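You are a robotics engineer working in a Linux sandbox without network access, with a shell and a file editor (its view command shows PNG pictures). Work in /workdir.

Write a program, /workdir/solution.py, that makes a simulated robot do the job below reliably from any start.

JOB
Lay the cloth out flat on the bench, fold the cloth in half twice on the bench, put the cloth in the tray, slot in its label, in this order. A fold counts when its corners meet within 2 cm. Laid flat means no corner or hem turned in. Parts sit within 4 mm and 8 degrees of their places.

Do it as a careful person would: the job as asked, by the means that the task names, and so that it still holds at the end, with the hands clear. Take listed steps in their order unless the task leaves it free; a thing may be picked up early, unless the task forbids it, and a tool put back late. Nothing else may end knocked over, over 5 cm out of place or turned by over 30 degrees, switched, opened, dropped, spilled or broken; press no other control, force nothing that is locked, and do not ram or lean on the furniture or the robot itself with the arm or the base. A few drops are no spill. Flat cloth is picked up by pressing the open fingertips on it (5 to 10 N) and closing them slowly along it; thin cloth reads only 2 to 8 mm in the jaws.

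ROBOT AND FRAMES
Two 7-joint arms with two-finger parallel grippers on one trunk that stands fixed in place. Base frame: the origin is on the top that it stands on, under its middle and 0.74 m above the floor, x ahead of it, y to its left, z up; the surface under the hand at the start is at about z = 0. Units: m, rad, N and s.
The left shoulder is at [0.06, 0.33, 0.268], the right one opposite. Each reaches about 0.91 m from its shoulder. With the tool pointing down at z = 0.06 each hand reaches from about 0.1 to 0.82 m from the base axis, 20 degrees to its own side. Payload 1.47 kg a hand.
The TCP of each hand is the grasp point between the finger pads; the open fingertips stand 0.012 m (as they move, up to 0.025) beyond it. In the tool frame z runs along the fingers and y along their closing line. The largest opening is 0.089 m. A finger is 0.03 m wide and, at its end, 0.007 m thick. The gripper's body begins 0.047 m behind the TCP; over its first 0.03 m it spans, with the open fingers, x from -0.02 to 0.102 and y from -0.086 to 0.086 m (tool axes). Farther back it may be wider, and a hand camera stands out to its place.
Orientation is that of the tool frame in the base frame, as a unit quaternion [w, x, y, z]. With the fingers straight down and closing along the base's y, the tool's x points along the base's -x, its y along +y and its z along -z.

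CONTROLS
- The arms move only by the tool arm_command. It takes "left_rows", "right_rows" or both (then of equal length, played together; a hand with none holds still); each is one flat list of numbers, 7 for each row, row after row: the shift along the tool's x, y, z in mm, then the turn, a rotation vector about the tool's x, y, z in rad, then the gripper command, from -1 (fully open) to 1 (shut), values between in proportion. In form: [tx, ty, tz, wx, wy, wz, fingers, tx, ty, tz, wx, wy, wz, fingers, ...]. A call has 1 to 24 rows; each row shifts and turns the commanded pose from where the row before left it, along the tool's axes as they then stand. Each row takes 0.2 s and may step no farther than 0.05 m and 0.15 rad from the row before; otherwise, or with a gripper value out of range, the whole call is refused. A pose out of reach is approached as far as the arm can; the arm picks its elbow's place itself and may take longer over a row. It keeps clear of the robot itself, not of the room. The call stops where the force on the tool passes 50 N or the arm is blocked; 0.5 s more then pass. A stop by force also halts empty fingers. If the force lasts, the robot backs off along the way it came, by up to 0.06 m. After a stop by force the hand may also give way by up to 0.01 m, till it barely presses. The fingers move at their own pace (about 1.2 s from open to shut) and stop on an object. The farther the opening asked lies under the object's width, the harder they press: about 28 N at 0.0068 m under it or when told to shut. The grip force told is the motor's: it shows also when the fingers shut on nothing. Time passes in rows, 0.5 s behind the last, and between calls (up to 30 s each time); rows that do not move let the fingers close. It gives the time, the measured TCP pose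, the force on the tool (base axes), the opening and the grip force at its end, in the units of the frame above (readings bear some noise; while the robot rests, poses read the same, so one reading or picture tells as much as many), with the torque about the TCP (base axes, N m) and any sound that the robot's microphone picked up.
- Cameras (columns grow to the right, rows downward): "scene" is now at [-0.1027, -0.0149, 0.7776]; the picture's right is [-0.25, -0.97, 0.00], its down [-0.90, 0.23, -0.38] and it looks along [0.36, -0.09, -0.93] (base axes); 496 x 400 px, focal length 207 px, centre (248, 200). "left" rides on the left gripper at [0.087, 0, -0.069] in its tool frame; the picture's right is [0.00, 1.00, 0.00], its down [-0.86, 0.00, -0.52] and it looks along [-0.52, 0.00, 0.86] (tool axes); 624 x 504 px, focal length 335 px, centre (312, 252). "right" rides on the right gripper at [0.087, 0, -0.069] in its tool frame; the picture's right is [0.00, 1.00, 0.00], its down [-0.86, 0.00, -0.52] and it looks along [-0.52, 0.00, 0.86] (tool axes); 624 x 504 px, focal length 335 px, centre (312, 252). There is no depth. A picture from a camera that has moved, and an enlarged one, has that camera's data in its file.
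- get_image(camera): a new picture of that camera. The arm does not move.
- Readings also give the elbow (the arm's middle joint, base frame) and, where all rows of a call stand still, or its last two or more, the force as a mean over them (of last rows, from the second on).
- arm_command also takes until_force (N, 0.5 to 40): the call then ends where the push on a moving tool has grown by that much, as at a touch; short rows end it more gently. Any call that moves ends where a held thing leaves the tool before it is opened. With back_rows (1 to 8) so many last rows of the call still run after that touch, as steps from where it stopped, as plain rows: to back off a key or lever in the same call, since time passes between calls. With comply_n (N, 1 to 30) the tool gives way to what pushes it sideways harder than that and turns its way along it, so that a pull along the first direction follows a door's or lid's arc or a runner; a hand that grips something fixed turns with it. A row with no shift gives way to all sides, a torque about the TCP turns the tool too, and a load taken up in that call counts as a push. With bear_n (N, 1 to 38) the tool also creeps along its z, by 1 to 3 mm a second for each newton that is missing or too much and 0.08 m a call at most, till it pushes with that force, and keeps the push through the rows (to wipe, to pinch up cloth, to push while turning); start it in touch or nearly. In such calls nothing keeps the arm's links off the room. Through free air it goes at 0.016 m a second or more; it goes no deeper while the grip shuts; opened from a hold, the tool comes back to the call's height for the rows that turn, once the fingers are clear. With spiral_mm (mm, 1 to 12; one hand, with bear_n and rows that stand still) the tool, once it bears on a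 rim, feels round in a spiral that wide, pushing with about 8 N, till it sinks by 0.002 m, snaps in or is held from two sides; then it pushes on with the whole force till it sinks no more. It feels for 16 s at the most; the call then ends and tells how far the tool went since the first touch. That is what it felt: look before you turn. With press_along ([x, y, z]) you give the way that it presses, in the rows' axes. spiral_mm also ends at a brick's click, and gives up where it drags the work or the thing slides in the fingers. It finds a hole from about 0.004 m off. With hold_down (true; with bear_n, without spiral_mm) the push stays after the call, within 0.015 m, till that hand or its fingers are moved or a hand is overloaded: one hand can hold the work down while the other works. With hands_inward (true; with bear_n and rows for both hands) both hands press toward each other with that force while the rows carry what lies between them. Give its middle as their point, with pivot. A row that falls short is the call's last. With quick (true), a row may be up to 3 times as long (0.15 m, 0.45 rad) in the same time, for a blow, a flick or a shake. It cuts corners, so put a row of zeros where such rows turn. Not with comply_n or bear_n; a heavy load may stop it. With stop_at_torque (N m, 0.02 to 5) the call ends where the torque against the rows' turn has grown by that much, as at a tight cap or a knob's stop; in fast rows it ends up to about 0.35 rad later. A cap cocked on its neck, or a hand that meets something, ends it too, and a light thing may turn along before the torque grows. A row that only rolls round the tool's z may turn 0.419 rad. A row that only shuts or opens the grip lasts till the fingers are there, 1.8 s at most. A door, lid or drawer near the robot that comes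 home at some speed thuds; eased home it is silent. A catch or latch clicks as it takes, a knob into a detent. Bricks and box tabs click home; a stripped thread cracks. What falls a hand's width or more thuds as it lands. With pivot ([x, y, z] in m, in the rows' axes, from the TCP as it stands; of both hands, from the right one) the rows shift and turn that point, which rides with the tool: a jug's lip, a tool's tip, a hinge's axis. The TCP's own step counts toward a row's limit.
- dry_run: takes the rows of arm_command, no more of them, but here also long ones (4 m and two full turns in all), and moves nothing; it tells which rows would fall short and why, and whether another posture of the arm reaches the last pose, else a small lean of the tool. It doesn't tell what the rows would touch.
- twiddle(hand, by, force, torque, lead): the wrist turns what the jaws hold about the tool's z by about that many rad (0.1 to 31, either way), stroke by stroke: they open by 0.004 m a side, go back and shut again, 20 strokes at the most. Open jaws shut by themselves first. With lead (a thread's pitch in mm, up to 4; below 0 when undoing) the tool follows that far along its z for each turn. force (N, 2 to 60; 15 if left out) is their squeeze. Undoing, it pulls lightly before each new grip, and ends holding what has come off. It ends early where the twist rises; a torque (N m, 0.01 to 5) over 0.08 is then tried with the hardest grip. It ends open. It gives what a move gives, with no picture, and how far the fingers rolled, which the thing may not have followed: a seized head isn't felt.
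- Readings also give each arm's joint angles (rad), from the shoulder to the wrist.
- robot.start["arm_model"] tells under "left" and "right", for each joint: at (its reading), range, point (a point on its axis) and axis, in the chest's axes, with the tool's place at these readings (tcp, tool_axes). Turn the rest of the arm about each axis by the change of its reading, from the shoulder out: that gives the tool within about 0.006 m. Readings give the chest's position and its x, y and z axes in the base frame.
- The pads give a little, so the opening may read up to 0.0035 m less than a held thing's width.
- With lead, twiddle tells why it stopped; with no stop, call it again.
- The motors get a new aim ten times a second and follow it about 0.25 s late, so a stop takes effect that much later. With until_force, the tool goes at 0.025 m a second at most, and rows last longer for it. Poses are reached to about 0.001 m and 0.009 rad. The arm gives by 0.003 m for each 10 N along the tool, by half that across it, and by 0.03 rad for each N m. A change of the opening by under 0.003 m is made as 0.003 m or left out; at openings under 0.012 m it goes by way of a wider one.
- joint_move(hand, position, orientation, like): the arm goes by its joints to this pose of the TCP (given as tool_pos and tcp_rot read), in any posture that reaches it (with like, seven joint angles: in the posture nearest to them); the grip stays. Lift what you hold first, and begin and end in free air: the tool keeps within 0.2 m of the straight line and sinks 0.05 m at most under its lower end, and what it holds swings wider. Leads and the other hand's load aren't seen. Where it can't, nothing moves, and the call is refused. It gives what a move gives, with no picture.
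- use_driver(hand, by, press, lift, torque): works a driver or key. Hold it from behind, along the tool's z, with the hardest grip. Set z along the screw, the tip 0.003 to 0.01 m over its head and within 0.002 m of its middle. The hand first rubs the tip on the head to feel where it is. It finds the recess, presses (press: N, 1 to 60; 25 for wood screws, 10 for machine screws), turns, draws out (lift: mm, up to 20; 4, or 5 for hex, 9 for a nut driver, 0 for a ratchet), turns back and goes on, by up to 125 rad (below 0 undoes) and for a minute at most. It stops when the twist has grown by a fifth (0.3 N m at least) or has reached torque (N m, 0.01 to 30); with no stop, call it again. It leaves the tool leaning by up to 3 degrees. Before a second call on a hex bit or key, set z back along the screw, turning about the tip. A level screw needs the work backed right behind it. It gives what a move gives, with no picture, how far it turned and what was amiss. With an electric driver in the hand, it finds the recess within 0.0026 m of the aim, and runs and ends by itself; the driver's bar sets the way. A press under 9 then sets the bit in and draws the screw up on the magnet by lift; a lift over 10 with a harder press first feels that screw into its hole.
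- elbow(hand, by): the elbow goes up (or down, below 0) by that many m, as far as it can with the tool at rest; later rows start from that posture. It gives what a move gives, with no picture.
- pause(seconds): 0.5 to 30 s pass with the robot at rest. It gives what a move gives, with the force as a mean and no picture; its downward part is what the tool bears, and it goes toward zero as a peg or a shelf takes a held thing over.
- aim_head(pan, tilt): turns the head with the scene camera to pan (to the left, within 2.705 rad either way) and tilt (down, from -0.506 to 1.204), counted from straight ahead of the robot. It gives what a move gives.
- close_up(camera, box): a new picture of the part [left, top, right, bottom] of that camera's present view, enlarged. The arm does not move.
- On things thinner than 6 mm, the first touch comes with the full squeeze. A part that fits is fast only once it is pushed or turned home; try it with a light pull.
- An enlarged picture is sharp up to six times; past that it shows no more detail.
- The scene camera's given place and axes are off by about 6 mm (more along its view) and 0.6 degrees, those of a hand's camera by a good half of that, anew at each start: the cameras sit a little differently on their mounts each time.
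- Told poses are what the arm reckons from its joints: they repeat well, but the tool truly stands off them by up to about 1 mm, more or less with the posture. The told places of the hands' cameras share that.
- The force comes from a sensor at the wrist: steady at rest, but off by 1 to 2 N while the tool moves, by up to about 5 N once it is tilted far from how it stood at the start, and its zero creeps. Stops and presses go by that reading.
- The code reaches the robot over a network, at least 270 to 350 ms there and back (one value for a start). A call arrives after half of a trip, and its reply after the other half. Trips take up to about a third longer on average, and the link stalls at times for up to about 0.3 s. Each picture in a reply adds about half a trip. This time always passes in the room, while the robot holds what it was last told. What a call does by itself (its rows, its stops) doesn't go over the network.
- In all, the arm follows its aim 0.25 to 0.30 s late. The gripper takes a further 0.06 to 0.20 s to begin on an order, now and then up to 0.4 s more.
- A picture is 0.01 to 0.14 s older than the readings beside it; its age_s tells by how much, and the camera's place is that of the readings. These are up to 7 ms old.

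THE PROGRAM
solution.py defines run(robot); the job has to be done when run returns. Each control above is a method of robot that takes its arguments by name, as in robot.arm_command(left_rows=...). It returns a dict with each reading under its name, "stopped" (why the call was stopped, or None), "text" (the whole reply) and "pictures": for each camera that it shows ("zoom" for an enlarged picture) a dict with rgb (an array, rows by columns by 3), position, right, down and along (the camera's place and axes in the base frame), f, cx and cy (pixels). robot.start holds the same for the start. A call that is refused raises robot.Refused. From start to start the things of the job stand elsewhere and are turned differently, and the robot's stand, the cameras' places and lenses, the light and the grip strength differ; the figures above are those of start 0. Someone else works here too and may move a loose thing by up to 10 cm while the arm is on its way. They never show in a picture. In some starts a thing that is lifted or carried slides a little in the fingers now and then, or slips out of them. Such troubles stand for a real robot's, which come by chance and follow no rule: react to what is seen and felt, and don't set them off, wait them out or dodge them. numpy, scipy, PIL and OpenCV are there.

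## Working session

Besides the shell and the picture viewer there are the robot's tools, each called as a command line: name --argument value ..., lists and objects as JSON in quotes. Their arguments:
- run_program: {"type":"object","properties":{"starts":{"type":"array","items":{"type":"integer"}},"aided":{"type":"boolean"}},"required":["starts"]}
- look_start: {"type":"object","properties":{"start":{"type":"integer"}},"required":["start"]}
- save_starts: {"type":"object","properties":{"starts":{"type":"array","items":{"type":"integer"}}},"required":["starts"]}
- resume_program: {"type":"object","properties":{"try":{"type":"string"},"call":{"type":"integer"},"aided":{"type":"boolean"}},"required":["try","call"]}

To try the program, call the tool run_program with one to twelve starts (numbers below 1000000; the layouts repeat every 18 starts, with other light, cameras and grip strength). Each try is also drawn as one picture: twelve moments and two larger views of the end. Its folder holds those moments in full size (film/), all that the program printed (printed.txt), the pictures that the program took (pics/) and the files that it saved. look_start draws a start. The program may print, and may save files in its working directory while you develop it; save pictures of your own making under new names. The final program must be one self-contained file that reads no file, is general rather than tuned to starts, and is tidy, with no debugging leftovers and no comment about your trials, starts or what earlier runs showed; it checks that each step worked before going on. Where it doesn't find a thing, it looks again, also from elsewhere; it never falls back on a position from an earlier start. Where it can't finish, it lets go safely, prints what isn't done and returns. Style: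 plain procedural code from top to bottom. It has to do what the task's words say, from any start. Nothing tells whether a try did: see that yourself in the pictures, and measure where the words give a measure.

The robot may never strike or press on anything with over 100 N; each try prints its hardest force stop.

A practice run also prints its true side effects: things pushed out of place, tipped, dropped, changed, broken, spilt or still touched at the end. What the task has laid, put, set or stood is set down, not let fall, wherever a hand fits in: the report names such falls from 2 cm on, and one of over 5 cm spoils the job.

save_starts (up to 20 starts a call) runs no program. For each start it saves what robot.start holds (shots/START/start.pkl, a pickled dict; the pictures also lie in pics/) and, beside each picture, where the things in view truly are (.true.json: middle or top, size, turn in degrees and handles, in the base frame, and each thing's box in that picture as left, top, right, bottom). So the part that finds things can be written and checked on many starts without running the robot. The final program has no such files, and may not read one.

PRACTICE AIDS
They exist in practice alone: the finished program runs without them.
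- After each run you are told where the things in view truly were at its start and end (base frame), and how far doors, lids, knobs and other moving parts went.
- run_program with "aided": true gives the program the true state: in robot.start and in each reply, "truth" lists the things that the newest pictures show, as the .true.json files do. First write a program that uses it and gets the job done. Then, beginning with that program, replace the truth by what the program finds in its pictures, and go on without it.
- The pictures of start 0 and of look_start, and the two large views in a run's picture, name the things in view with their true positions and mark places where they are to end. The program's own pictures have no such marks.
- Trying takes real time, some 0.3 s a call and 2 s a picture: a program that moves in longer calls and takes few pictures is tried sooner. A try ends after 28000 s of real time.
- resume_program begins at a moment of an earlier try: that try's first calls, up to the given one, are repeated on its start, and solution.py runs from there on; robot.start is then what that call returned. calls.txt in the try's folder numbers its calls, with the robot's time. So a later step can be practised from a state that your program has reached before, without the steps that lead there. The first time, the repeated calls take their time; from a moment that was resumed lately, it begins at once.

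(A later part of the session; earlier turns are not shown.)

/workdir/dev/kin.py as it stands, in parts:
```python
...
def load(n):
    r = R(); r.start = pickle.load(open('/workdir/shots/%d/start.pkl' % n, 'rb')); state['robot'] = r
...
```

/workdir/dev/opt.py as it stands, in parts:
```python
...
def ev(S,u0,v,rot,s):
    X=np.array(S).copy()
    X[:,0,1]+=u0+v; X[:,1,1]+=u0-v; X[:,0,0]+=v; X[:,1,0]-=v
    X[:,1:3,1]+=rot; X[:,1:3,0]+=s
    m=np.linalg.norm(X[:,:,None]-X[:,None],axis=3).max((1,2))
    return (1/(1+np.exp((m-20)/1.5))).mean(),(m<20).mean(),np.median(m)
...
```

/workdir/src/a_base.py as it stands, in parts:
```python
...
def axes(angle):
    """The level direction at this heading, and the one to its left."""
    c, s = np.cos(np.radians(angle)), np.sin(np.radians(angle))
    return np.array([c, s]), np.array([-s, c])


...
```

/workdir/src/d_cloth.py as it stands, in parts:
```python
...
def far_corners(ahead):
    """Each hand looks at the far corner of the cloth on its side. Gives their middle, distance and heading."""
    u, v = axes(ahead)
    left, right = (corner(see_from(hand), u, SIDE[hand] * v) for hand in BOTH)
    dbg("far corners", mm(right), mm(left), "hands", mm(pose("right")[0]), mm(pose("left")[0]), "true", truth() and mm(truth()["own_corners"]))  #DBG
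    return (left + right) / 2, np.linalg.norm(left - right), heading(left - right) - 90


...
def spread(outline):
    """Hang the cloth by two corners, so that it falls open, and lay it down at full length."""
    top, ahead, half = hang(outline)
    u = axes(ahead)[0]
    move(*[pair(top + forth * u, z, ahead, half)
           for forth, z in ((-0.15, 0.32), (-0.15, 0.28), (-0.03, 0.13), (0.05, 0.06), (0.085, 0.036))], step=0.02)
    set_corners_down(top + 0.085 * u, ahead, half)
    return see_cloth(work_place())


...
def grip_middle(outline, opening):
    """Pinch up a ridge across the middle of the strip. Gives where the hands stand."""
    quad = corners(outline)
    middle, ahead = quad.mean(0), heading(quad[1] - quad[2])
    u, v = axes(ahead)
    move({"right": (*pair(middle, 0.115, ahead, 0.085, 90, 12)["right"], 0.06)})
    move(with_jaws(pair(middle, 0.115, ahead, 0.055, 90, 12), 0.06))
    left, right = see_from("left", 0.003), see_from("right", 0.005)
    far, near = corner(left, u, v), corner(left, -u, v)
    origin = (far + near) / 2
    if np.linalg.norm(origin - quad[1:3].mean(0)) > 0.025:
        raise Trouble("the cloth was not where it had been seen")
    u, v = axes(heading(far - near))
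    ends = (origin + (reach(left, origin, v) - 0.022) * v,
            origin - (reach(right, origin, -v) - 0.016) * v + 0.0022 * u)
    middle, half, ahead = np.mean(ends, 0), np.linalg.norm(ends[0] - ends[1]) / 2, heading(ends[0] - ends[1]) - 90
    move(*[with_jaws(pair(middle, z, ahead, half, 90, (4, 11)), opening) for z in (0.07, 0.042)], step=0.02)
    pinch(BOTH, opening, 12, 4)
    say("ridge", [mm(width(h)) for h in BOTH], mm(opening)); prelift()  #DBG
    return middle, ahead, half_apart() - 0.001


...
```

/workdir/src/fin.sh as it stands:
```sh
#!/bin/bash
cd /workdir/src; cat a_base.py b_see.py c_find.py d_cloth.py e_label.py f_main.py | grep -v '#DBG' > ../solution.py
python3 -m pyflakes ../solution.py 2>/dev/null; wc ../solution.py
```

run_program --starts '[202,203,204,205,206,207,208,209,210,211,212,213]'

```text
start 202: the program ran to its end; ended at 289 s after 123 calls; force stops 0; side effects: none; picture: runs/216_start202/film.png
truly, at the start (base frame, m): cloth middle [0.213, -0.71, 0.006], its own corners [[0.334, -0.832, 0.003], [0.365, -0.625, 0.005], [0.075, -0.61, 0.001], [0.068, -0.747, 0.001]], 59% lying open; bench top [0.225, -0.22, 0.0], turned 90.0 degrees; tray top [0.38, 0.01, 0.014], turned 90.0 degrees; label card middle [0.55, -0.03, 0.035], turned 90.0 degrees; fabric project board middle [0.42, 0.01, 0.012], turned 90.0 degrees; tray middle [0.38, 0.01, 0.037], turned 90.0 degrees
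truly, at the end (base frame, m): cloth middle [0.379, 0.012, 0.018], its own corners [[0.299, -0.054, 0.015], [0.305, -0.045, 0.018], [0.305, -0.06, 0.018], [0.312, -0.056, 0.015]], 26% lying open; bench top [0.225, -0.22, 0.0], turned 90.0 degrees; tray top [0.38, 0.01, 0.014], turned 90.0 degrees; label card middle [0.27, 0.009, 0.065], turned 90.0 degrees; tray middle [0.38, 0.01, 0.037], turned 90.0 degrees; fabric project board middle [0.42, 0.01, 0.012], turned 90.0 degrees

start 203: the program ran to its end; ended at 368 s after 151 calls; force stops 0; side effects: none; picture: runs/216_start203/film.png
truly, at the start (base frame, m): cloth middle [0.219, -0.745, 0.006], its own corners [[0.356, -0.848, 0.003], [0.358, -0.639, 0.005], [0.068, -0.665, 0.001], [0.081, -0.803, 0.001]], 60% lying open; bench top [0.225, -0.22, 0.0], turned 90.0 degrees; tray top [0.38, 0.01, 0.014], turned 90.0 degrees; label card middle [0.55, -0.03, 0.035], turned 90.0 degrees; fabric project board middle [0.42, 0.01, 0.012], turned 90.0 degrees; tray middle [0.38, 0.01, 0.037], turned 90.0 degrees
truly, at the end (base frame, m): cloth middle [0.376, 0.015, 0.017], its own corners [[0.303, -0.055, 0.015], [0.3, -0.043, 0.017], [0.299, -0.056, 0.017], [0.313, -0.056, 0.016]], 26% lying open; bench top [0.225, -0.22, 0.0], turned 90.0 degrees; tray top [0.38, 0.01, 0.014], turned 90.0 degrees; label card middle [0.271, 0.009, 0.065], turned 90.0 degrees; tray middle [0.38, 0.01, 0.037], turned 90.0 degrees; fabric project board middle [0.42, 0.01, 0.012], turned 90.0 degrees

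start 204: the program ran to its end; ended at 285 s after 122 calls; force stops 0; side effects: none; picture: runs/216_start204/film.png
truly, at the start (base frame, m): cloth middle [0.229, -0.733, 0.006], its own corners [[0.345, -0.859, 0.003], [0.385, -0.655, 0.005], [0.096, -0.626, 0.001], [0.083, -0.764, 0.001]], 60% lying open; bench top [0.225, -0.22, 0.0], turned 90.0 degrees; tray top [0.38, 0.01, 0.014], turned 90.0 degrees; label card middle [0.55, -0.03, 0.035], turned 90.0 degrees; tray middle [0.38, 0.01, 0.037], turned 90.0 degrees; fabric project board middle [0.42, 0.01, 0.012], turned 90.0 degrees
truly, at the end (base frame, m): cloth middle [0.376, 0.017, 0.018], its own corners [[0.302, -0.051, 0.015], [0.303, -0.041, 0.018], [0.298, -0.054, 0.018], [0.307, -0.053, 0.015]], 27% lying open; bench top [0.225, -0.22, 0.0], turned 90.0 degrees; tray top [0.381, 0.01, 0.014], turned 90.0 degrees; label card middle [0.271, 0.009, 0.065], turned 90.0 degrees; tray middle [0.38, 0.01, 0.037], turned 90.0 degrees; fabric project board middle [0.421, 0.01, 0.012], turned 90.0 degrees

start 205: the program ran to its end; ended at 244 s after 110 calls; force stops 0; side effects: none; picture: runs/216_start205/film.png
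truly, at the start (base frame, m): cloth middle [0.292, -0.7, 0.006], its own corners [[0.433, -0.796, 0.003], [0.425, -0.588, 0.005], [0.137, -0.628, 0.001], [0.157, -0.765, 0.001]], 59% lying open; bench top [0.225, -0.22, 0.0], turned 90.0 degrees; tray top [0.38, 0.01, 0.014], turned 90.0 degrees; label card middle [0.55, -0.03, 0.035], turned 90.0 degrees; fabric project board middle [0.42, 0.01, 0.012], turned 90.0 degrees; tray middle [0.38, 0.01, 0.037], turned 90.0 degrees
truly, at the end (base frame, m): cloth middle [0.384, 0.013, 0.017], its own corners [[0.308, -0.06, 0.015], [0.318, -0.053, 0.018], [0.315, -0.062, 0.017], [0.318, -0.059, 0.016]], 26% lying open; bench top [0.225, -0.22, 0.0], turned 90.0 degrees; tray top [0.38, 0.01, 0.014], turned 90.0 degrees; label card middle [0.272, 0.01, 0.065], turned 90.0 degrees; tray middle [0.379, 0.01, 0.037], turned 90.0 degrees; fabric project board middle [0.42, 0.01, 0.012], turned 90.0 degrees

start 206: the program ran to its end; ended at 228 s after 107 calls; force stops 0; side effects: none; picture: runs/216_start206/film.png
truly, at the start (base frame, m): cloth middle [0.24, -0.714, 0.006], its own corners [[0.379, -0.815, 0.003], [0.378, -0.607, 0.005], [0.088, -0.636, 0.001], [0.103, -0.774, 0.001]], 59% lying open; bench top [0.225, -0.22, 0.0], turned 90.0 degrees; tray top [0.38, 0.01, 0.014], turned 90.0 degrees; label card middle [0.55, -0.03, 0.035], turned 90.0 degrees; tray middle [0.38, 0.01, 0.037], turned 90.0 degrees; fabric project board middle [0.42, 0.01, 0.012], turned 90.0 degrees
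truly, at the end (base frame, m): cloth middle [0.371, 0.009, 0.018], its own corners [[0.287, -0.045, 0.015], [0.299, -0.052, 0.018], [0.3, -0.057, 0.017], [0.298, -0.049, 0.015]], 25% lying open; bench top [0.225, -0.22, 0.0], turned 90.0 degrees; tray top [0.38, 0.01, 0.014], turned 90.0 degrees; label card middle [0.27, 0.01, 0.065], turned 90.0 degrees; tray middle [0.38, 0.01, 0.037], turned 90.0 degrees; fabric project board middle [0.42, 0.01, 0.012], turned 90.0 degrees

start 207: the program ran to its end; ended at 255 s after 117 calls; force stops 0; side effects: none; picture: runs/216_start207/film.png
truly, at the start (base frame, m): cloth middle [0.208, -0.737, 0.006], its own corners [[0.337, -0.85, 0.003], [0.354, -0.642, 0.005], [0.063, -0.646, 0.001], [0.066, -0.785, 0.001]], 60% lying open; bench top [0.225, -0.22, 0.0], turned 90.0 degrees; tray top [0.38, 0.01, 0.014], turned 90.0 degrees; label card middle [0.55, -0.03, 0.035], turned 90.0 degrees; tray middle [0.38, 0.01, 0.037], turned 90.0 degrees; fabric project board middle [0.42, 0.01, 0.012], turned 90.0 degrees
truly, at the end (base frame, m): cloth middle [0.382, 0.007, 0.019], its own corners [[0.313, -0.064, 0.015], [0.329, -0.059, 0.018], [0.321, -0.085, 0.017], [0.32, -0.069, 0.015]], 27% lying open; bench top [0.225, -0.22, 0.0], turned 90.0 degrees; tray top [0.379, 0.01, 0.014], turned 90.0 degrees; label card middle [0.269, 0.01, 0.065], turned 90.0 degrees; tray middle [0.378, 0.01, 0.037], turned 90.0 degrees; fabric project board middle [0.419, 0.01, 0.012], turned 90.0 degrees
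Trying again: the fingers did not catch the whole fold.

start 208: the program ran to its end; ended at 282 s after 123 calls; force stops 0; side effects: none; picture: runs/216_start208/film.png
truly, at the start (base frame, m): cloth middle [0.184, -0.716, 0.006], its own corners [[0.318, -0.822, 0.003], [0.325, -0.614, 0.005], [0.035, -0.633, 0.001], [0.044, -0.772, 0.001]], 60% lying open; bench top [0.225, -0.22, 0.0], turned 90.0 degrees; tray top [0.38, 0.01, 0.014], turned 90.0 degrees; label card middle [0.55, -0.03, 0.035], turned 90.0 degrees; tray middle [0.38, 0.01, 0.037], turned 90.0 degrees; fabric project board middle [0.42, 0.01, 0.012], turned 90.0 degrees
truly, at the end (base frame, m): cloth middle [0.377, 0.017, 0.017], its own corners [[0.298, -0.05, 0.015], [0.304, -0.042, 0.018], [0.3, -0.052, 0.017], [0.308, -0.05, 0.016]], 26% lying open; bench top [0.225, -0.22, 0.0], turned 90.0 degrees; tray top [0.379, 0.01, 0.014], turned 90.0 degrees; label card middle [0.271, 0.009, 0.065], turned 90.0 degrees; tray middle [0.379, 0.01, 0.037], turned 90.0 degrees; fabric project board middle [0.419, 0.01, 0.012], turned 90.0 degrees

start 209: the program ran to its end; ended at 240 s after 107 calls; force stops 0; side effects: none; picture: runs/216_start209/film.png
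truly, at the start (base frame, m): cloth middle [0.179, -0.651, 0.006], its own corners [[0.299, -0.772, 0.003], [0.332, -0.567, 0.005], [0.042, -0.549, 0.001], [0.033, -0.686, 0.001]], 60% lying open; bench top [0.225, -0.22, 0.0], turned 90.0 degrees; tray top [0.38, 0.01, 0.014], turned 90.0 degrees; label card middle [0.55, -0.03, 0.035], turned 90.0 degrees; fabric project board middle [0.42, 0.01, 0.012], turned 90.0 degrees; tray middle [0.38, 0.01, 0.037], turned 90.0 degrees
truly, at the end (base frame, m): cloth middle [0.379, 0.014, 0.018], its own corners [[0.321, -0.053, 0.015], [0.301, -0.056, 0.016], [0.293, -0.062, 0.015], [0.33, -0.058, 0.015]], 28% lying open; bench top [0.225, -0.22, 0.0], turned 90.0 degrees; tray top [0.38, 0.01, 0.014], turned 90.0 degrees; label card middle [0.27, 0.01, 0.065], turned 90.0 degrees; tray middle [0.379, 0.01, 0.037], turned 90.0 degrees; fabric project board middle [0.42, 0.01, 0.012], turned 90.0 degrees

start 210: the program ran to its end; ended at 289 s after 121 calls; force stops 0; side effects: none; picture: runs/216_start210/film.png
truly, at the start (base frame, m): cloth middle [0.183, -0.711, 0.006], its own corners [[0.309, -0.827, 0.003], [0.331, -0.62, 0.005], [0.041, -0.617, 0.001], [0.04, -0.755, 0.001]], 60% lying open; bench top [0.225, -0.22, 0.0], turned 90.0 degrees; tray top [0.38, 0.01, 0.014], turned 90.0 degrees; label card middle [0.55, -0.03, 0.035], turned 90.0 degrees; tray middle [0.38, 0.01, 0.037], turned 90.0 degrees; fabric project board middle [0.42, 0.01, 0.012], turned 90.0 degrees
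truly, at the end (base frame, m): cloth middle [0.378, 0.021, 0.017], its own corners [[0.303, -0.054, 0.015], [0.311, -0.049, 0.018], [0.307, -0.053, 0.017], [0.315, -0.052, 0.016]], 25% lying open; bench top [0.225, -0.22, 0.0], turned 90.0 degrees; tray top [0.38, 0.01, 0.014], turned 90.0 degrees; label card middle [0.272, 0.01, 0.065], turned 90.0 degrees; tray middle [0.38, 0.01, 0.037], turned 90.0 degrees; fabric project board middle [0.42, 0.01, 0.012], turned 90.0 degrees

start 211: the program ran to its end; ended at 271 s after 117 calls; force stops 0; side effects: none; picture: runs/216_start211/film.png
truly, at the start (base frame, m): cloth middle [0.228, -0.731, 0.006], its own corners [[0.337, -0.863, 0.003], [0.387, -0.66, 0.005], [0.101, -0.62, 0.001], [0.08, -0.756, 0.001]], 60% lying open; bench top [0.225, -0.22, 0.0], turned 90.0 degrees; tray top [0.38, 0.01, 0.014], turned 90.0 degrees; label card middle [0.55, -0.03, 0.035], turned 90.0 degrees; tray middle [0.38, 0.01, 0.037], turned 90.0 degrees; fabric project board middle [0.42, 0.01, 0.012], turned 90.0 degrees
truly, at the end (base frame, m): cloth middle [0.378, 0.013, 0.018], its own corners [[0.3, -0.051, 0.019], [0.304, -0.042, 0.019], [0.302, -0.056, 0.021], [0.311, -0.052, 0.018]], 26% lying open; bench top [0.225, -0.22, 0.0], turned 90.0 degrees; tray top [0.38, 0.01, 0.014], turned 90.0 degrees; label card middle [0.272, 0.011, 0.065], turned 90.0 degrees; tray middle [0.38, 0.01, 0.037], turned 90.0 degrees; fabric project board middle [0.42, 0.01, 0.012], turned 90.0 degrees
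Trying again: the fingers did not catch the whole fold.

start 212: the program ran to its end; ended at 291 s after 138 calls; force stops 0; side effects: none; picture: runs/216_start212/film.png
truly, at the start (base frame, m): cloth middle [0.192, -0.7, 0.006], its own corners [[0.328, -0.806, 0.003], [0.333, -0.597, 0.005], [0.043, -0.617, 0.001], [0.053, -0.755, 0.001]], 59% lying open; bench top [0.225, -0.22, 0.0], turned 90.0 degrees; tray top [0.38, 0.01, 0.014], turned 90.0 degrees; label card middle [0.55, -0.03, 0.035], turned 90.0 degrees; fabric project board middle [0.42, 0.01, 0.012], turned 90.0 degrees; tray middle [0.38, 0.01, 0.037], turned 90.0 degrees
truly, at the end (base frame, m): cloth middle [0.385, 0.019, 0.019], its own corners [[0.315, -0.059, 0.015], [0.318, -0.042, 0.018], [0.32, -0.062, 0.019], [0.319, -0.053, 0.016]], 26% lying open; bench top [0.225, -0.22, 0.0], turned 90.0 degrees; tray top [0.38, 0.01, 0.014], turned 90.0 degrees; label card middle [0.272, 0.01, 0.065], turned 90.0 degrees; tray middle [0.38, 0.01, 0.037], turned 90.0 degrees; fabric project board middle [0.42, 0.01, 0.012], turned 90.0 degrees
Trying again: the fingers did not catch the whole fold.
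Trying again: the fingers did not catch the whole fold.
Trying again: the fingers did not catch the whole fold.

start 213: the program ran to its end; ended at 239 s after 109 calls; force stops 0; side effects: none; picture: runs/216_start213/film.png
truly, at the start (base frame, m): cloth middle [0.222, -0.624, 0.006], its own corners [[0.36, -0.726, 0.003], [0.36, -0.518, 0.005], [0.071, -0.545, 0.001], [0.084, -0.682, 0.001]], 60% lying open; bench top [0.225, -0.22, 0.0], turned 90.0 degrees; tray top [0.38, 0.01, 0.014], turned 90.0 degrees; label card middle [0.55, -0.03, 0.035], turned 90.0 degrees; tray middle [0.38, 0.01, 0.037], turned 90.0 degrees; fabric project board middle [0.42, 0.01, 0.012], turned 90.0 degrees
truly, at the end (base frame, m): cloth middle [0.377, 0.017, 0.017], its own corners [[0.304, -0.052, 0.015], [0.3, -0.039, 0.017], [0.299, -0.053, 0.016], [0.314, -0.051, 0.016]], 26% lying open; bench top [0.225, -0.22, 0.0], turned 90.0 degrees; tray top [0.38, 0.01, 0.014], turned 90.0 degrees; label card middle [0.27, 0.009, 0.065], turned 90.0 degrees; tray middle [0.38, 0.01, 0.037], turned 90.0 degrees; fabric project board middle [0.42, 0.01, 0.012], turned 90.0 degrees
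```

```bash
cd /workdir; cp solution.py bak/sol_216.py; cp -r src bak/src_216; python3 dev/m214.py 216 pics/m216.png 207 209 212 211 206 203 213 202; for s in 202 203 204 205 206 207 208 209 210 211 212 213; do python3 - <<EOF
import glob,json,numpy as np
fs=sorted(glob.glob('runs/216_start$s/pics/*_left.json')); P=[np.array(json.load(open(f))['position']) for f in fs]
print($s,'ridge tries',sum(abs(p[2]-0.162)<0.008 and abs(p[0]-0.41)<0.03 for p in P), end='; ')
EOF
done; cat >> dev/opt.py <<'EOF'
R=[[(299,-54),(305,-45),(305,-60),(312,-56)],[(303,-55),(300,-43),(299,-56),(313,-56)],[(302,-51),(303,-41),(298,-54),(307,-53)],[(308,-60),(318,-53),(315,-62),(318,-59)],[(287,-45),(299,-52),(300,-57),(298,-49)],[(313,-64),(329,-59),(321,-85),(320,-69)],[(298,-50),(304,-42),(300,-52),(308,-50)],[(321,-53),(301,-56),(293,-62),(330,-58)],[(303,-54),(311,-49),(307,-53),(315,-52)],[(300,-51),(304,-42),(302,-56),(311,-52)],[(315,-59),(318,-42),(320,-62),(319,-53)],[(304,-52),(300,-39),(299,-53),(314,-51)]]
S=[np.c_[np.array(r,float)[:,1],-np.array(r,float)[:,0]] for r in R]
O=[x+np.array([[1,3],[-1,3],[0,-0.8],[0,0]]) for n,x in D if n==214]
print()
for name,S in (('216',S),('both',S+O)):
    print(name,'now',np.round(ev(S,0,0,0,0),2), 'median',np.round(np.median([x-x.mean(0) for x in S],0).T,1).tolist())
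    res=sorted(((ev(S,*p),p) for p in itertools.product(range(-4,5,1),range(-2,7,1),range(-6,5,1),range(-6,3,2))),reverse=True)
    for e,p in res[:6]: print('  ',p,np.round(e,2))
    for p in ((0,2,0,0),(0,2,0,-2),(-1,2,-2,-2),(0,0,-2,-2),(-1,1,-2,-2)): print('  try',p,np.round(ev(S,*p),2))
EOF
sed -i "s/^for name,S in (('tray'.*/for name,S in ():/" dev/opt.py; python3 dev/opt.py
```

```text
202 ridge tries 2; 203 ridge tries 4; 204 ridge tries 2; 205 ridge tries 1; 206 ridge tries 1; 207 ridge tries 1; 208 ridge tries 2; 209 ridge tries 1; 210 ridge tries 2; 211 ridge tries 1; 212 ridge tries 1; 213 ridge tries 1; 
216 now [ 0.73  0.75 16.35] median [[-1.4, 8.5, -4.5, -1.1], [4.4, -0.2, 2.1, -5.8]]
   (-2, 2, 1, 2) [ 0.78  0.83 15.25]
   (-3, 2, 1, 2) [ 0.78  0.83 15.34]
   (-3, 2, 2, 2) [ 0.78  0.83 15.63]
   (-2, 2, 2, 2) [ 0.78  0.83 15.43]
   (-3, 1, 0, 0) [ 0.78  0.83 15.  ]
   (-4, 2, 1, 2) [ 0.78  0.83 15.41]
  try (0, 2, 0, 0) [ 0.75  0.75 15.54]
  try (0, 2, 0, -2) [ 0.74  0.75 14.87]
  try (-1, 2, -2, -2) [ 0.73  0.75 14.3 ]
  try (0, 0, -2, -2) [ 0.73  0.67 15.28]
  try (-1, 1, -2, -2) [ 0.74  0.75 14.02]
both now [ 0.72  0.75 15.64] median [[-0.1, 7.4, -4.9, -1.1], [3.3, -1.0, 2.7, -3.9]]
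   (-1, 2, 1, 2) [ 0.74  0.79 14.71]
   (0, 2, 2, 0) [ 0.74  0.79 15.11]
   (-1, 2, 0, 2) [ 0.74  0.79 14.71]
   (-1, 2, 2, 0) [ 0.74  0.79 14.81]
   (0, 2, 1, 0) [ 0.74  0.79 14.69]
   (-1, 2, 1, 0) [ 0.74  0.79 14.46]
  try (0, 2, 0, 0) [ 0.74  0.75 15.01]
  try (0, 2, 0, -2) [ 0.73  0.75 14.69]
  try (-1, 2, -2, -2) [ 0.71  0.75 14.91]
  try (0, 0, -2, -2) [ 0.72  0.71 15.28]
  try (-1, 1, -2, -2) [ 0.72  0.71 14.23]
```

View /workdir/pics/m216.png

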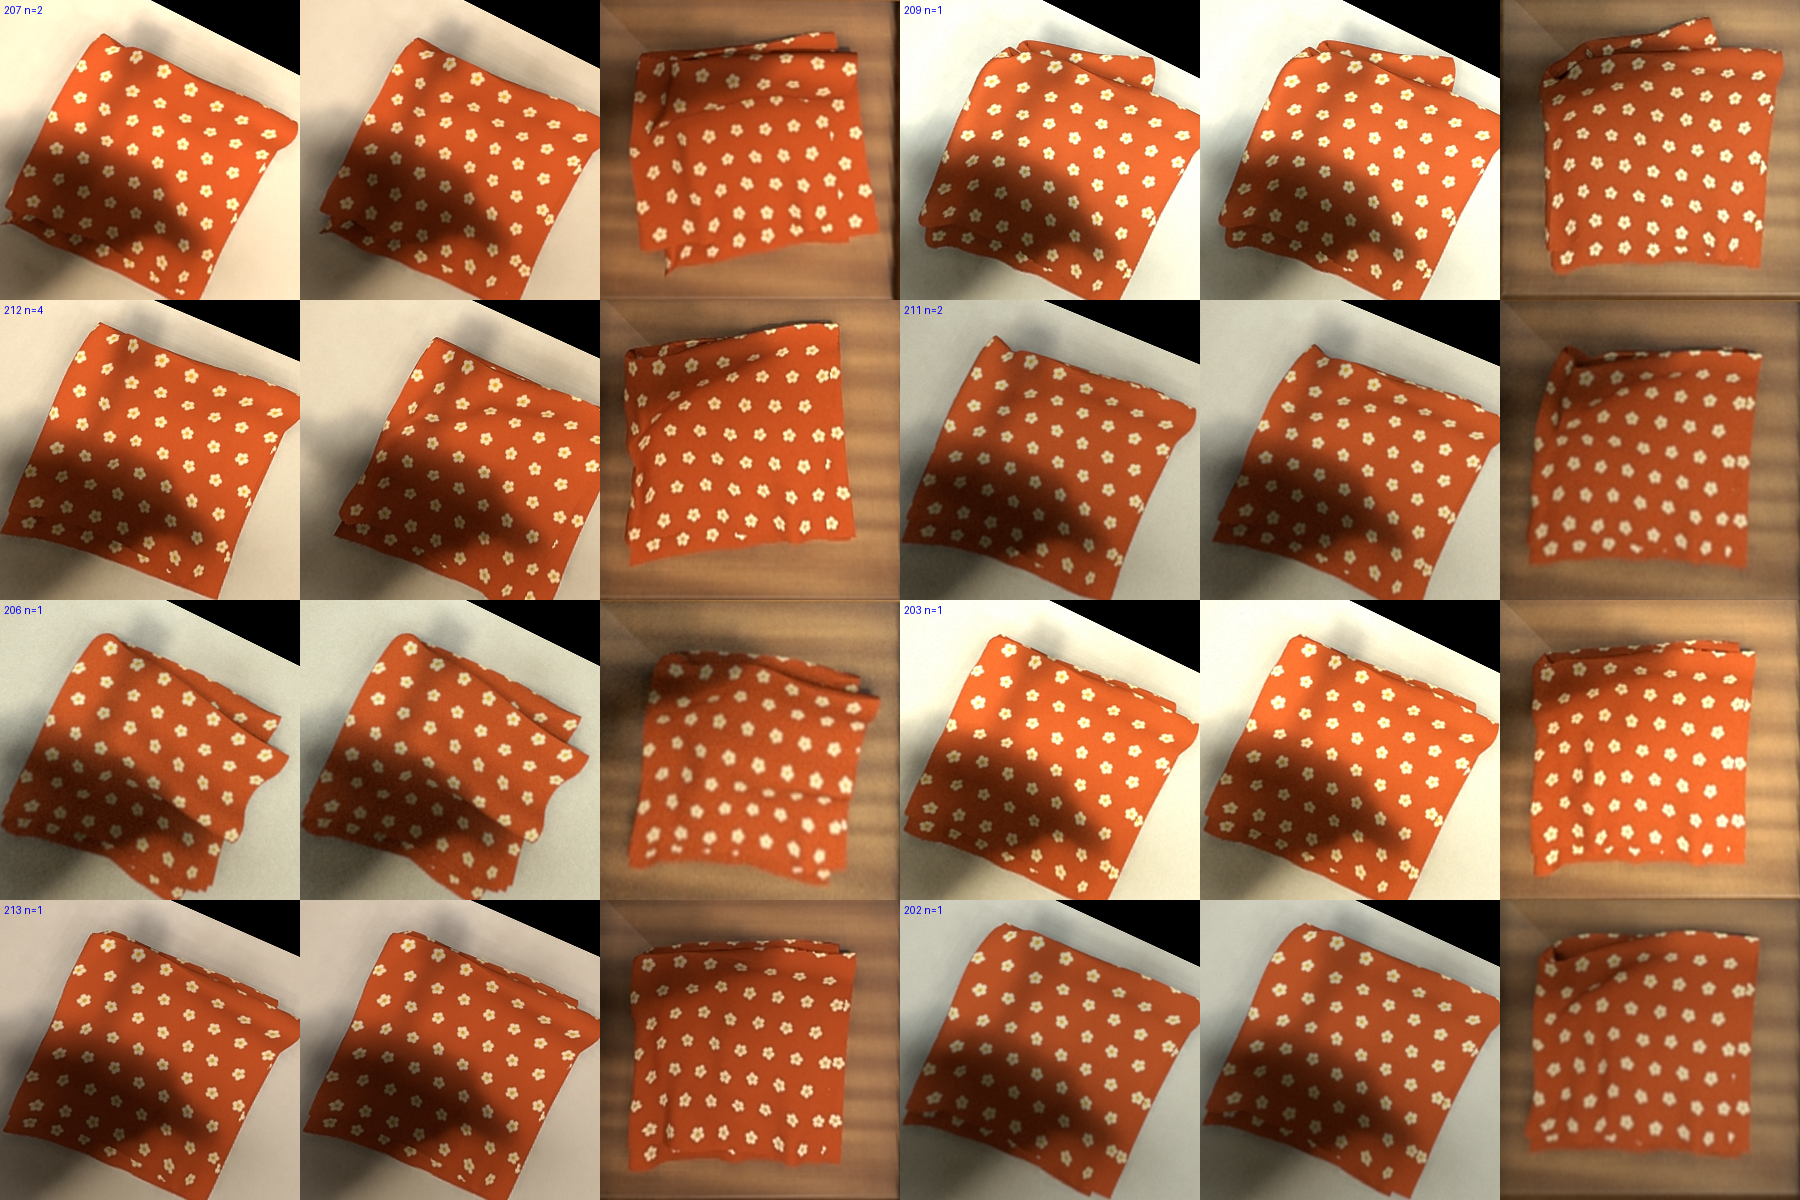

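```bash
cd /workdir; ex(){ sed -n '/^def turn_strip/,/^# -* into the tray/p' $(ls -d runs/$1_* | head -1)/solution.py | grep -v '#DBG'; }; for p in "204 206" "206 207" "207 208" "208 211" "211 212" "212 214"; do set -- $p; echo "=== $1 -> $2"; diff <(ex $1) <(ex $2) | grep '^[<>]' | cut -c1-220; grep -h "^PAR\|^PROPPED" $(ls -d runs/$2_* | head -1)/solution.py | cut -c1-160; cat $(ls -d runs/$2_* | head -1)/printed.txt | head -1 | cut -c1-200; done
```

```text
=== 204 -> 206
<         if all(holds(hand) and width(hand) < PROPPED for hand in BOTH):
>         if all(holds(hand) and width(hand) < T("PROPPED", PROPPED) for hand in BOTH):
PROPPED = 0.006         # jaws that stay wider than this are propped open by a loop of cloth
strip      top-bottom (ahead, left): right [9, -1] left [-11, -1] len [292, 292] top 15
=== 206 -> 207
PROPPED = 0.006         # jaws that stay wider than this are propped open by a loop of cloth
{'F1A': 4.0, 'F1U': 0.003, 'F1V': 0.003, 'PROPPED': 0.0072, 'CTRIES': 6}
=== 207 -> 208
PROPPED = 0.006         # jaws that stay wider than this are propped open by a loop of cloth
{'W': 0.054, 'F': 12, 'F1A': 2.5, 'F1U': 0.003, 'F1V': -0.001, 'PROPPED': 0.0072, 'CTRIES': 6}
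=== 208 -> 211
<     drag("right", [(middle + [0.02, 0], 90 - ahead), (goal, 90 - ahead)], 0.015)
>     over = T("OVER", 0)
>     drag("right", [(middle + [0.02, 0], 90 - ahead + over), (goal + [T("BX", 0.0), 0], 90 - ahead + over), (goal, 90 - ahead)], 0.015)
PROPPED = 0.006         # jaws that stay wider than this are propped open by a loop of cloth
{'OVER': 12, 'BX': 0.02, 'F1A': 2.5, 'F1U': 0.003, 'F1V': 0.0, 'PROPPED': 0.0072, 'CTRIES': 6}
=== 211 -> 212
<     over = T("OVER", 0)
<     drag("right", [(middle + [0.02, 0], 90 - ahead + over), (goal + [T("BX", 0.0), 0], 90 - ahead + over), (goal, 90 - ahead)], 0.015)
>     drag("right", [(middle + [0.02, 0], 90 - ahead), (goal, 90 - ahead)], 0.015)
< def grip_middle(outline, shift, opening):
> def grip_middle(outline, opening):
<     ends = (origin + (reach(left, origin, v) - T('ML', 0.022)) * v + (shift + T('SL', 0.0)) * u,
<             origin - (reach(right, origin, -v) - 0.016) * v + (shift + T('SR', 0.0025)) * u)
>     ends = (origin + (reach(left, origin, v) - 0.022) * v,
>             origin - (reach(right, origin, -v) - 0.016) * v + 0.0025 * u)
<     for shift, opening in T("GRIPS", ((0.0, 0.067), (0.0, 0.069), (0.001, 0.06), (-0.001, 0.067), (0.001, 0.062), (0.0, 0.056))):
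<         middle, ahead, half = grip_middle(outline, shift, opening)
<         if all(holds(hand) and width(hand) < T("PROPPED", PROPPED) for hand in BOTH):
>     for opening in (0.056, 0.06, 0.058, 0.062, 0.066):
>         middle, ahead, half = grip_middle(outline, opening)
>         if all(holds(hand) and width(hand) < PROPPED for hand in BOTH):
<     aside = T("ASIDE", 0.015) * axes(LANDING)[1]
>     aside = 0.015 * axes(LANDING)[1]
PROPPED = 0.0072        # jaws that stay wider than this are propped open by a loop of cloth
PAR=dict(CTRIES=6, V=[dict(F=26,TILT=3.5),dict(F=26,TILT=3.5,LAT=-0.012),dict(F=14,TILT=1.0)])
strip      top-bottom (ahead, left): right [2, -7] left [-9, -3] len [294, 290] top 14
=== 212 -> 214
PROPPED = 0.0072        # jaws that stay wider than this are propped open by a loop of cloth
```

```bash
cd /workdir; for n in 204 206 207 208 211 212; do echo "== $n"; for d in runs/${n}_*; do echo "$(basename $d | cut -c10-) $(head -1 $d/printed.txt | grep '^{' | tr -d "' " | sed 's/,PROPPED.*//') $(grep '^ridge' $d/printed.txt | tail -1 | cut -c7-) -> $(grep '^packet' $d/printed.txt | head -1 | sed -E 's/.*gap (-?[0-9]+) rot (-?[0-9]+).*MAX ([0-9]+).*/gap \1 rot \2 MAX \3/')"; done; done; grep -n "GRIPS" $(ls -d runs/206_* | head -1)/solution.py $(ls -d runs/207_* | head -1)/solution.py $(ls -d runs/211_* | head -1)/solution.py | cut -c1-260
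```

```text
== 204
111  [4, 3] 0 67 -> gap 6 rot -0 MAX 14
79  [4, 4] 0 67 -> gap 5 rot -7 MAX 15
80  [4, 4] 0 63 -> gap 5 rot -5 MAX 14
81  [4, 4] 1 60 -> gap 4 rot -5 MAX 12
82  [4, 3] 0 67 -> gap 3 rot -9 MAX 17
83  [4, 3] 1 60 -> gap 7 rot -4 MAX 14
84  [4, 4] 0 67 -> gap 4 rot -11 MAX 17
85  [4, 4] 0 67 -> gap 3 rot 2 MAX 10
== 206
112  [3, 3] 3 64 -> gap 11 rot -7 MAX 24
113  [3, 6] 3 64 -> gap 7 rot -7 MAX 12
114  [5, 4] 4 60 -> gap 4 rot -5 MAX 15
115  [3, 3] 4 64 -> gap 9 rot 10 MAX 30
116  [4, 3] 3 64 -> gap 4 rot -3 MAX 18
117  [3, 6] 4 60 -> gap 8 rot -6 MAX 19
118  [4, 3] 4 67 -> gap 11 rot -2 MAX 23
119  [3, 3] 3 64 -> gap 5 rot -2 MAX 21
120  [5, 4] 4 64 -> gap 9 rot 4 MAX 18
121  [4, 6] 3 64 -> gap 6 rot -2 MAX 13
122  [3, 2] 3 64 -> gap 5 rot -7 MAX 15
123  [3, 3] 4 64 -> gap 11 rot 25 MAX 52
== 207
124 {F1A:4.0,F1U:0.003,F1V:0.003 [3, 3] 0 60 -> gap 5 rot -1 MAX 16
125 {F1A:4.0,F1U:0.003,F1V:0.0 [3, 3] 0 56 -> gap 2 rot -0 MAX 14
126 {F1A:2.5,F1U:0.003,F1V:0.003 [3, 4] 0 56 -> gap 1 rot 1 MAX 17
127 {F1A:4.0,F1U:0.003,F1V:0.0 [4, 3] 0 56 -> gap 3 rot 1 MAX 11
128 {F1A:4.0,F1U:0.003,F1V:0.003 [3, 5] 0 60 -> gap 5 rot -2 MAX 14
130 {F1A:4.0,F1U:0.003,F1V:0.0 [3, 4] 0 56 -> gap 7 rot -8 MAX 14
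131 {F1A:4.0,F1U:0.003,F1V:0.0 [3, 7] 0 60 -> gap 4 rot -12 MAX 19
132 {F1A:4.0,F1U:0.003,F1V:0.003 [4, 3] 0 56 -> gap 4 rot -0 MAX 12
133 {F1A:4.0,F1U:0.003,F1V:0.003 [3, 4] 0 56 -> gap 3 rot -3 MAX 13
134 {F1A:2.5,F1U:0.003,F1V:0.0 [4, 4] 0 56 -> gap 6 rot 5 MAX 14
135 {F1A:4.0,F1U:0.003,F1V:0.003 [4, 4] 0 60 -> gap 5 rot -5 MAX 12
136 {F1A:2.5,F1U:0.003,F1V:0.0 [3, 4] 0 56 -> gap 5 rot -6 MAX 12
== 208
137 {W:0.054,F:12,F1A:2.5,F1U:0.003,F1V:-0.001 [3, 7] 0 60 -> gap 8 rot -2 MAX 17
138 {W:0.064,F:18,F1A:2.5,F1U:0.003,F1V:-0.001 [4, 4] 0 60 -> gap 4 rot -3 MAX 14
139 {W:0.054,F:18,F1A:2.5,F1U:0.003,F1V:-0.001 [3, 7] 0 60 -> gap 5 rot -2 MAX 9
140 {W:0.064,F:12,F1A:2.5,F1U:0.003,F1V:-0.001 [4, 5] 0 60 -> gap 5 rot -5 MAX 13
141 {W:0.064,F:18,F1A:2.5,F1U:0.003,F1V:-0.001 [5, 3] 0 60 -> gap 4 rot -7 MAX 14
142 {W:0.054,F:12,F1A:2.5,F1U:0.003,F1V:-0.001 [4, 3] 0 60 -> 
143 {W:0.064,F:12,F1A:2.5,F1U:0.003,F1V:-0.001 [4, 3] 0 66 -> gap 3 rot -6 MAX 13
144 {W:0.064,F:18,F1A:2.5,F1U:0.003,F1V:-0.001 [4, 3] 0 60 -> gap 5 rot -4 MAX 13
145 {W:0.054,F:18,F1A:2.5,F1U:0.003,F1V:-0.001 [5, 7] 0 60 -> gap 3 rot -6 MAX 12
146 {W:0.054,F:12,F1A:2.5,F1U:0.003,F1V:-0.001 [3, 6] 0 66 -> gap 11 rot -5 MAX 19
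148 {W:0.054,F:12,F1A:2.5,F1U:0.003,F1V:-0.001 [4, 3] 0 60 -> gap 5 rot -1 MAX 9
149 {W:0.064,F:18,F1A:2.5,F1U:0.003,F1V:-0.001 [4, 4] 0 60 -> gap 6 rot -6 MAX 13
== 211
150 {OVER:12,BX:0.02,F1A:2.5,F1U:0.003,F1V:0.0 [4, 3] 0 56 -> gap 5 rot 4 MAX 14
151 {OVER:18,BX:0.0,F1A:2.5,F1U:0.003,F1V:0.003 [4, 4] 0 58 -> gap 7 rot -0 MAX 17
152 {OVER:12,BX:0.02,F1A:2.5,F1U:0.003,F1V:0.0 [4, 3] 0 56 -> gap 3 rot -3 MAX 10
153 {OVER:18,BX:0.02,F1A:2.5,F1U:0.003,F1V:0.003 [3, 3] 0 56 -> gap 6 rot 1 MAX 11
154 {OVER:18,BX:0.0,F1A:2.5,F1U:0.003,F1V:0.003 [4, 3] 0 60 -> gap 4 rot -4 MAX 12
155 {OVER:18,BX:0.02,F1A:2.5,F1U:0.003,F1V:0.003 [3, 5] 0 58 -> gap 3 rot -2 MAX 13
156 {OVER:6,BX:0.0,F1A:2.5,F1U:0.003,F1V:0.0 [4, 7] 0 56 -> gap 8 rot -13 MAX 19
157 {OVER:12,BX:0.0,F1A:2.5,F1U:0.003,F1V:0.003 [4, 3] 0 56 -> gap 5 rot 2 MAX 10
158 {OVER:12,BX:0.0,F1A:2.5,F1U:0.003,F1V:0.003 [3, 3] 0 56 -> gap 8 rot 3 MAX 17
159 {OVER:6,BX:0.02,F1A:2.5,F1U:0.003,F1V:0.003 [4, 3] 0 56 -> gap 1 rot -5 MAX 16
160 {OVER:12,BX:0.0,F1A:2.5,F1U:0.003,F1V:0.0 [4, 4] 0 56 -> gap 4 rot -5 MAX 13
161 {OVER:6,BX:0.0,F1A:2.5,F1U:0.003,F1V:0.0 [3, 4] 0 56 -> gap 4 rot -9 MAX 17
== 212
162  [3, 4] 56 -> gap 4 rot -5 MAX 13
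163  [7, 3] 62 -> gap 7 rot -6 MAX 13
164  [3, 3] 56 -> gap 4 rot -7 MAX 19
166  [3, 3] 56 -> gap 4 rot -2 MAX 13
167  [3, 5] 56 -> gap 8 rot 1 MAX 20
168  [4, 4] 56 -> gap 6 rot -1 MAX 12
169  [3, 5] 56 -> gap 4 rot -1 MAX 13
170  [4, 4] 60 -> gap 3 rot -9 MAX 15
171  [4, 4] 56 -> gap 5 rot -4 MAX 13
172  [5, 6] 56 -> gap 6 rot -12 MAX 19
173  [4, 3] 56 -> gap 4 rot -6 MAX 13
174  [3, 3] 56 -> gap 4 rot 2 MAX 8
runs/206_start112/solution.py:770:    for shift, opening in T("GRIPS", ((0.0, 0.067), (0.0, 0.069), (0.001, 0.06), (-0.001, 0.067), (0.001, 0.062), (0.0, 0.056))):
runs/206_start112/solution.py:1267:import os; SH=(0.003,0.0045)[os.urandom(1)[0]%2]; PAR=dict(F1V=0.001, PROPPED=0.0072, CTRIES=9, LTRIES=4, GRIPS=((SH,0.064),(SH,0.067),(SH,0.06),(SH,0.067),(SH,0.062),(SH,0.056)))
runs/207_start124/solution.py:770:    for shift, opening in T("GRIPS", ((0.0, 0.067), (0.0, 0.069), (0.001, 0.06), (-0.001, 0.067), (0.001, 0.062), (0.0, 0.056))):
runs/207_start124/solution.py:1267:import os; R=os.urandom(4); OP=0.056; PAR=dict(F1A=(2.5,4.0)[R[0]%2], F1U=0.003, F1V=(0.0,0.003)[R[1]%2], PROPPED=0.0072, CTRIES=6, GRIPS=((0,OP),(0,0.06),(0,0.058),(0,0.062),(0,0.066)))
runs/207_start124/solution.py:1272:    print({k: v for k, v in PAR.items() if k != "GRIPS"})
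runs/211_start150/solution.py:771:    for shift, opening in T("GRIPS", ((0.0, 0.067), (0.0, 0.069), (0.001, 0.06), (-0.001, 0.067), (0.001, 0.062), (0.0, 0.056))):
runs/211_start150/solution.py:1268:import os; R=os.urandom(4); PAR=dict(OVER=(6,12,12,18)[R[0]%4], BX=(0.0,0.02)[R[2]%2], F1A=2.5, F1U=0.003, F1V=(0.0,0.003)[R[1]%2], PROPPED=0.0072, CTRIES=6, GRIPS=((0,0.056),(0,0.06),(0,0.058),(0,0.062),(0,0.066)))
runs/211_start150/solution.py:1273:    print({k: v for k, v in PAR.items() if k != "GRIPS"})
```

```bash
cd /workdir/src; python3 - <<'EOF'
p='d_cloth.py'; s=open(p).read()
def rep(a,b):
    global s
    assert s.count(a)==1,(a,s.count(a)); s=s.replace(a,b)
rep('''        u = axes(ahead)[0]
        middle, ahead = middle - (short - 0.001) * u, ahead - 2.0 *''','''        u, v = axes(ahead)
        middle, ahead = middle - (short + 0.0005) * u + 0.0015 * v, ahead - 2.0 *''')
rep("- 0.022) * v,","- 0.022) * v - 0.001 * u,")
rep("0.016) * v + 0.0022 * u)","0.016) * v + 0.0013 * u)")
open(p,'w').write(s)
p='a_base.py'; s=open(p).read()
rep("PROPPED = 0.0072 ","PROPPED = 0.0065 ")
open(p,'w').write(s)
EOF
./fin.sh; diff ../bak/sol_216.py ../solution.py
```

```text
 1110  6484 50099 ../solution.py
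26c26
< PROPPED = 0.0072        # jaws that stay wider than this are propped open by a loop of cloth
---
> PROPPED = 0.0065        # jaws that stay wider than this are propped open by a loop of cloth
720,721c720,721
<         u = axes(ahead)[0]
<         middle, ahead = middle - (short - 0.001) * u, ahead - 2.0 * (short < 0.05)
---
>         u, v = axes(ahead)
>         middle, ahead = middle - (short + 0.0005) * u + 0.0015 * v, ahead - 2.0 * (short < 0.05)
752,753c752,753
<     ends = (origin + (reach(left, origin, v) - 0.022) * v,
<             origin - (reach(right, origin, -v) - 0.016) * v + 0.0022 * u)
---
>     ends = (origin + (reach(left, origin, v) - 0.022) * v - 0.001 * u,
>             origin - (reach(right, origin, -v) - 0.016) * v + 0.0013 * u)
```

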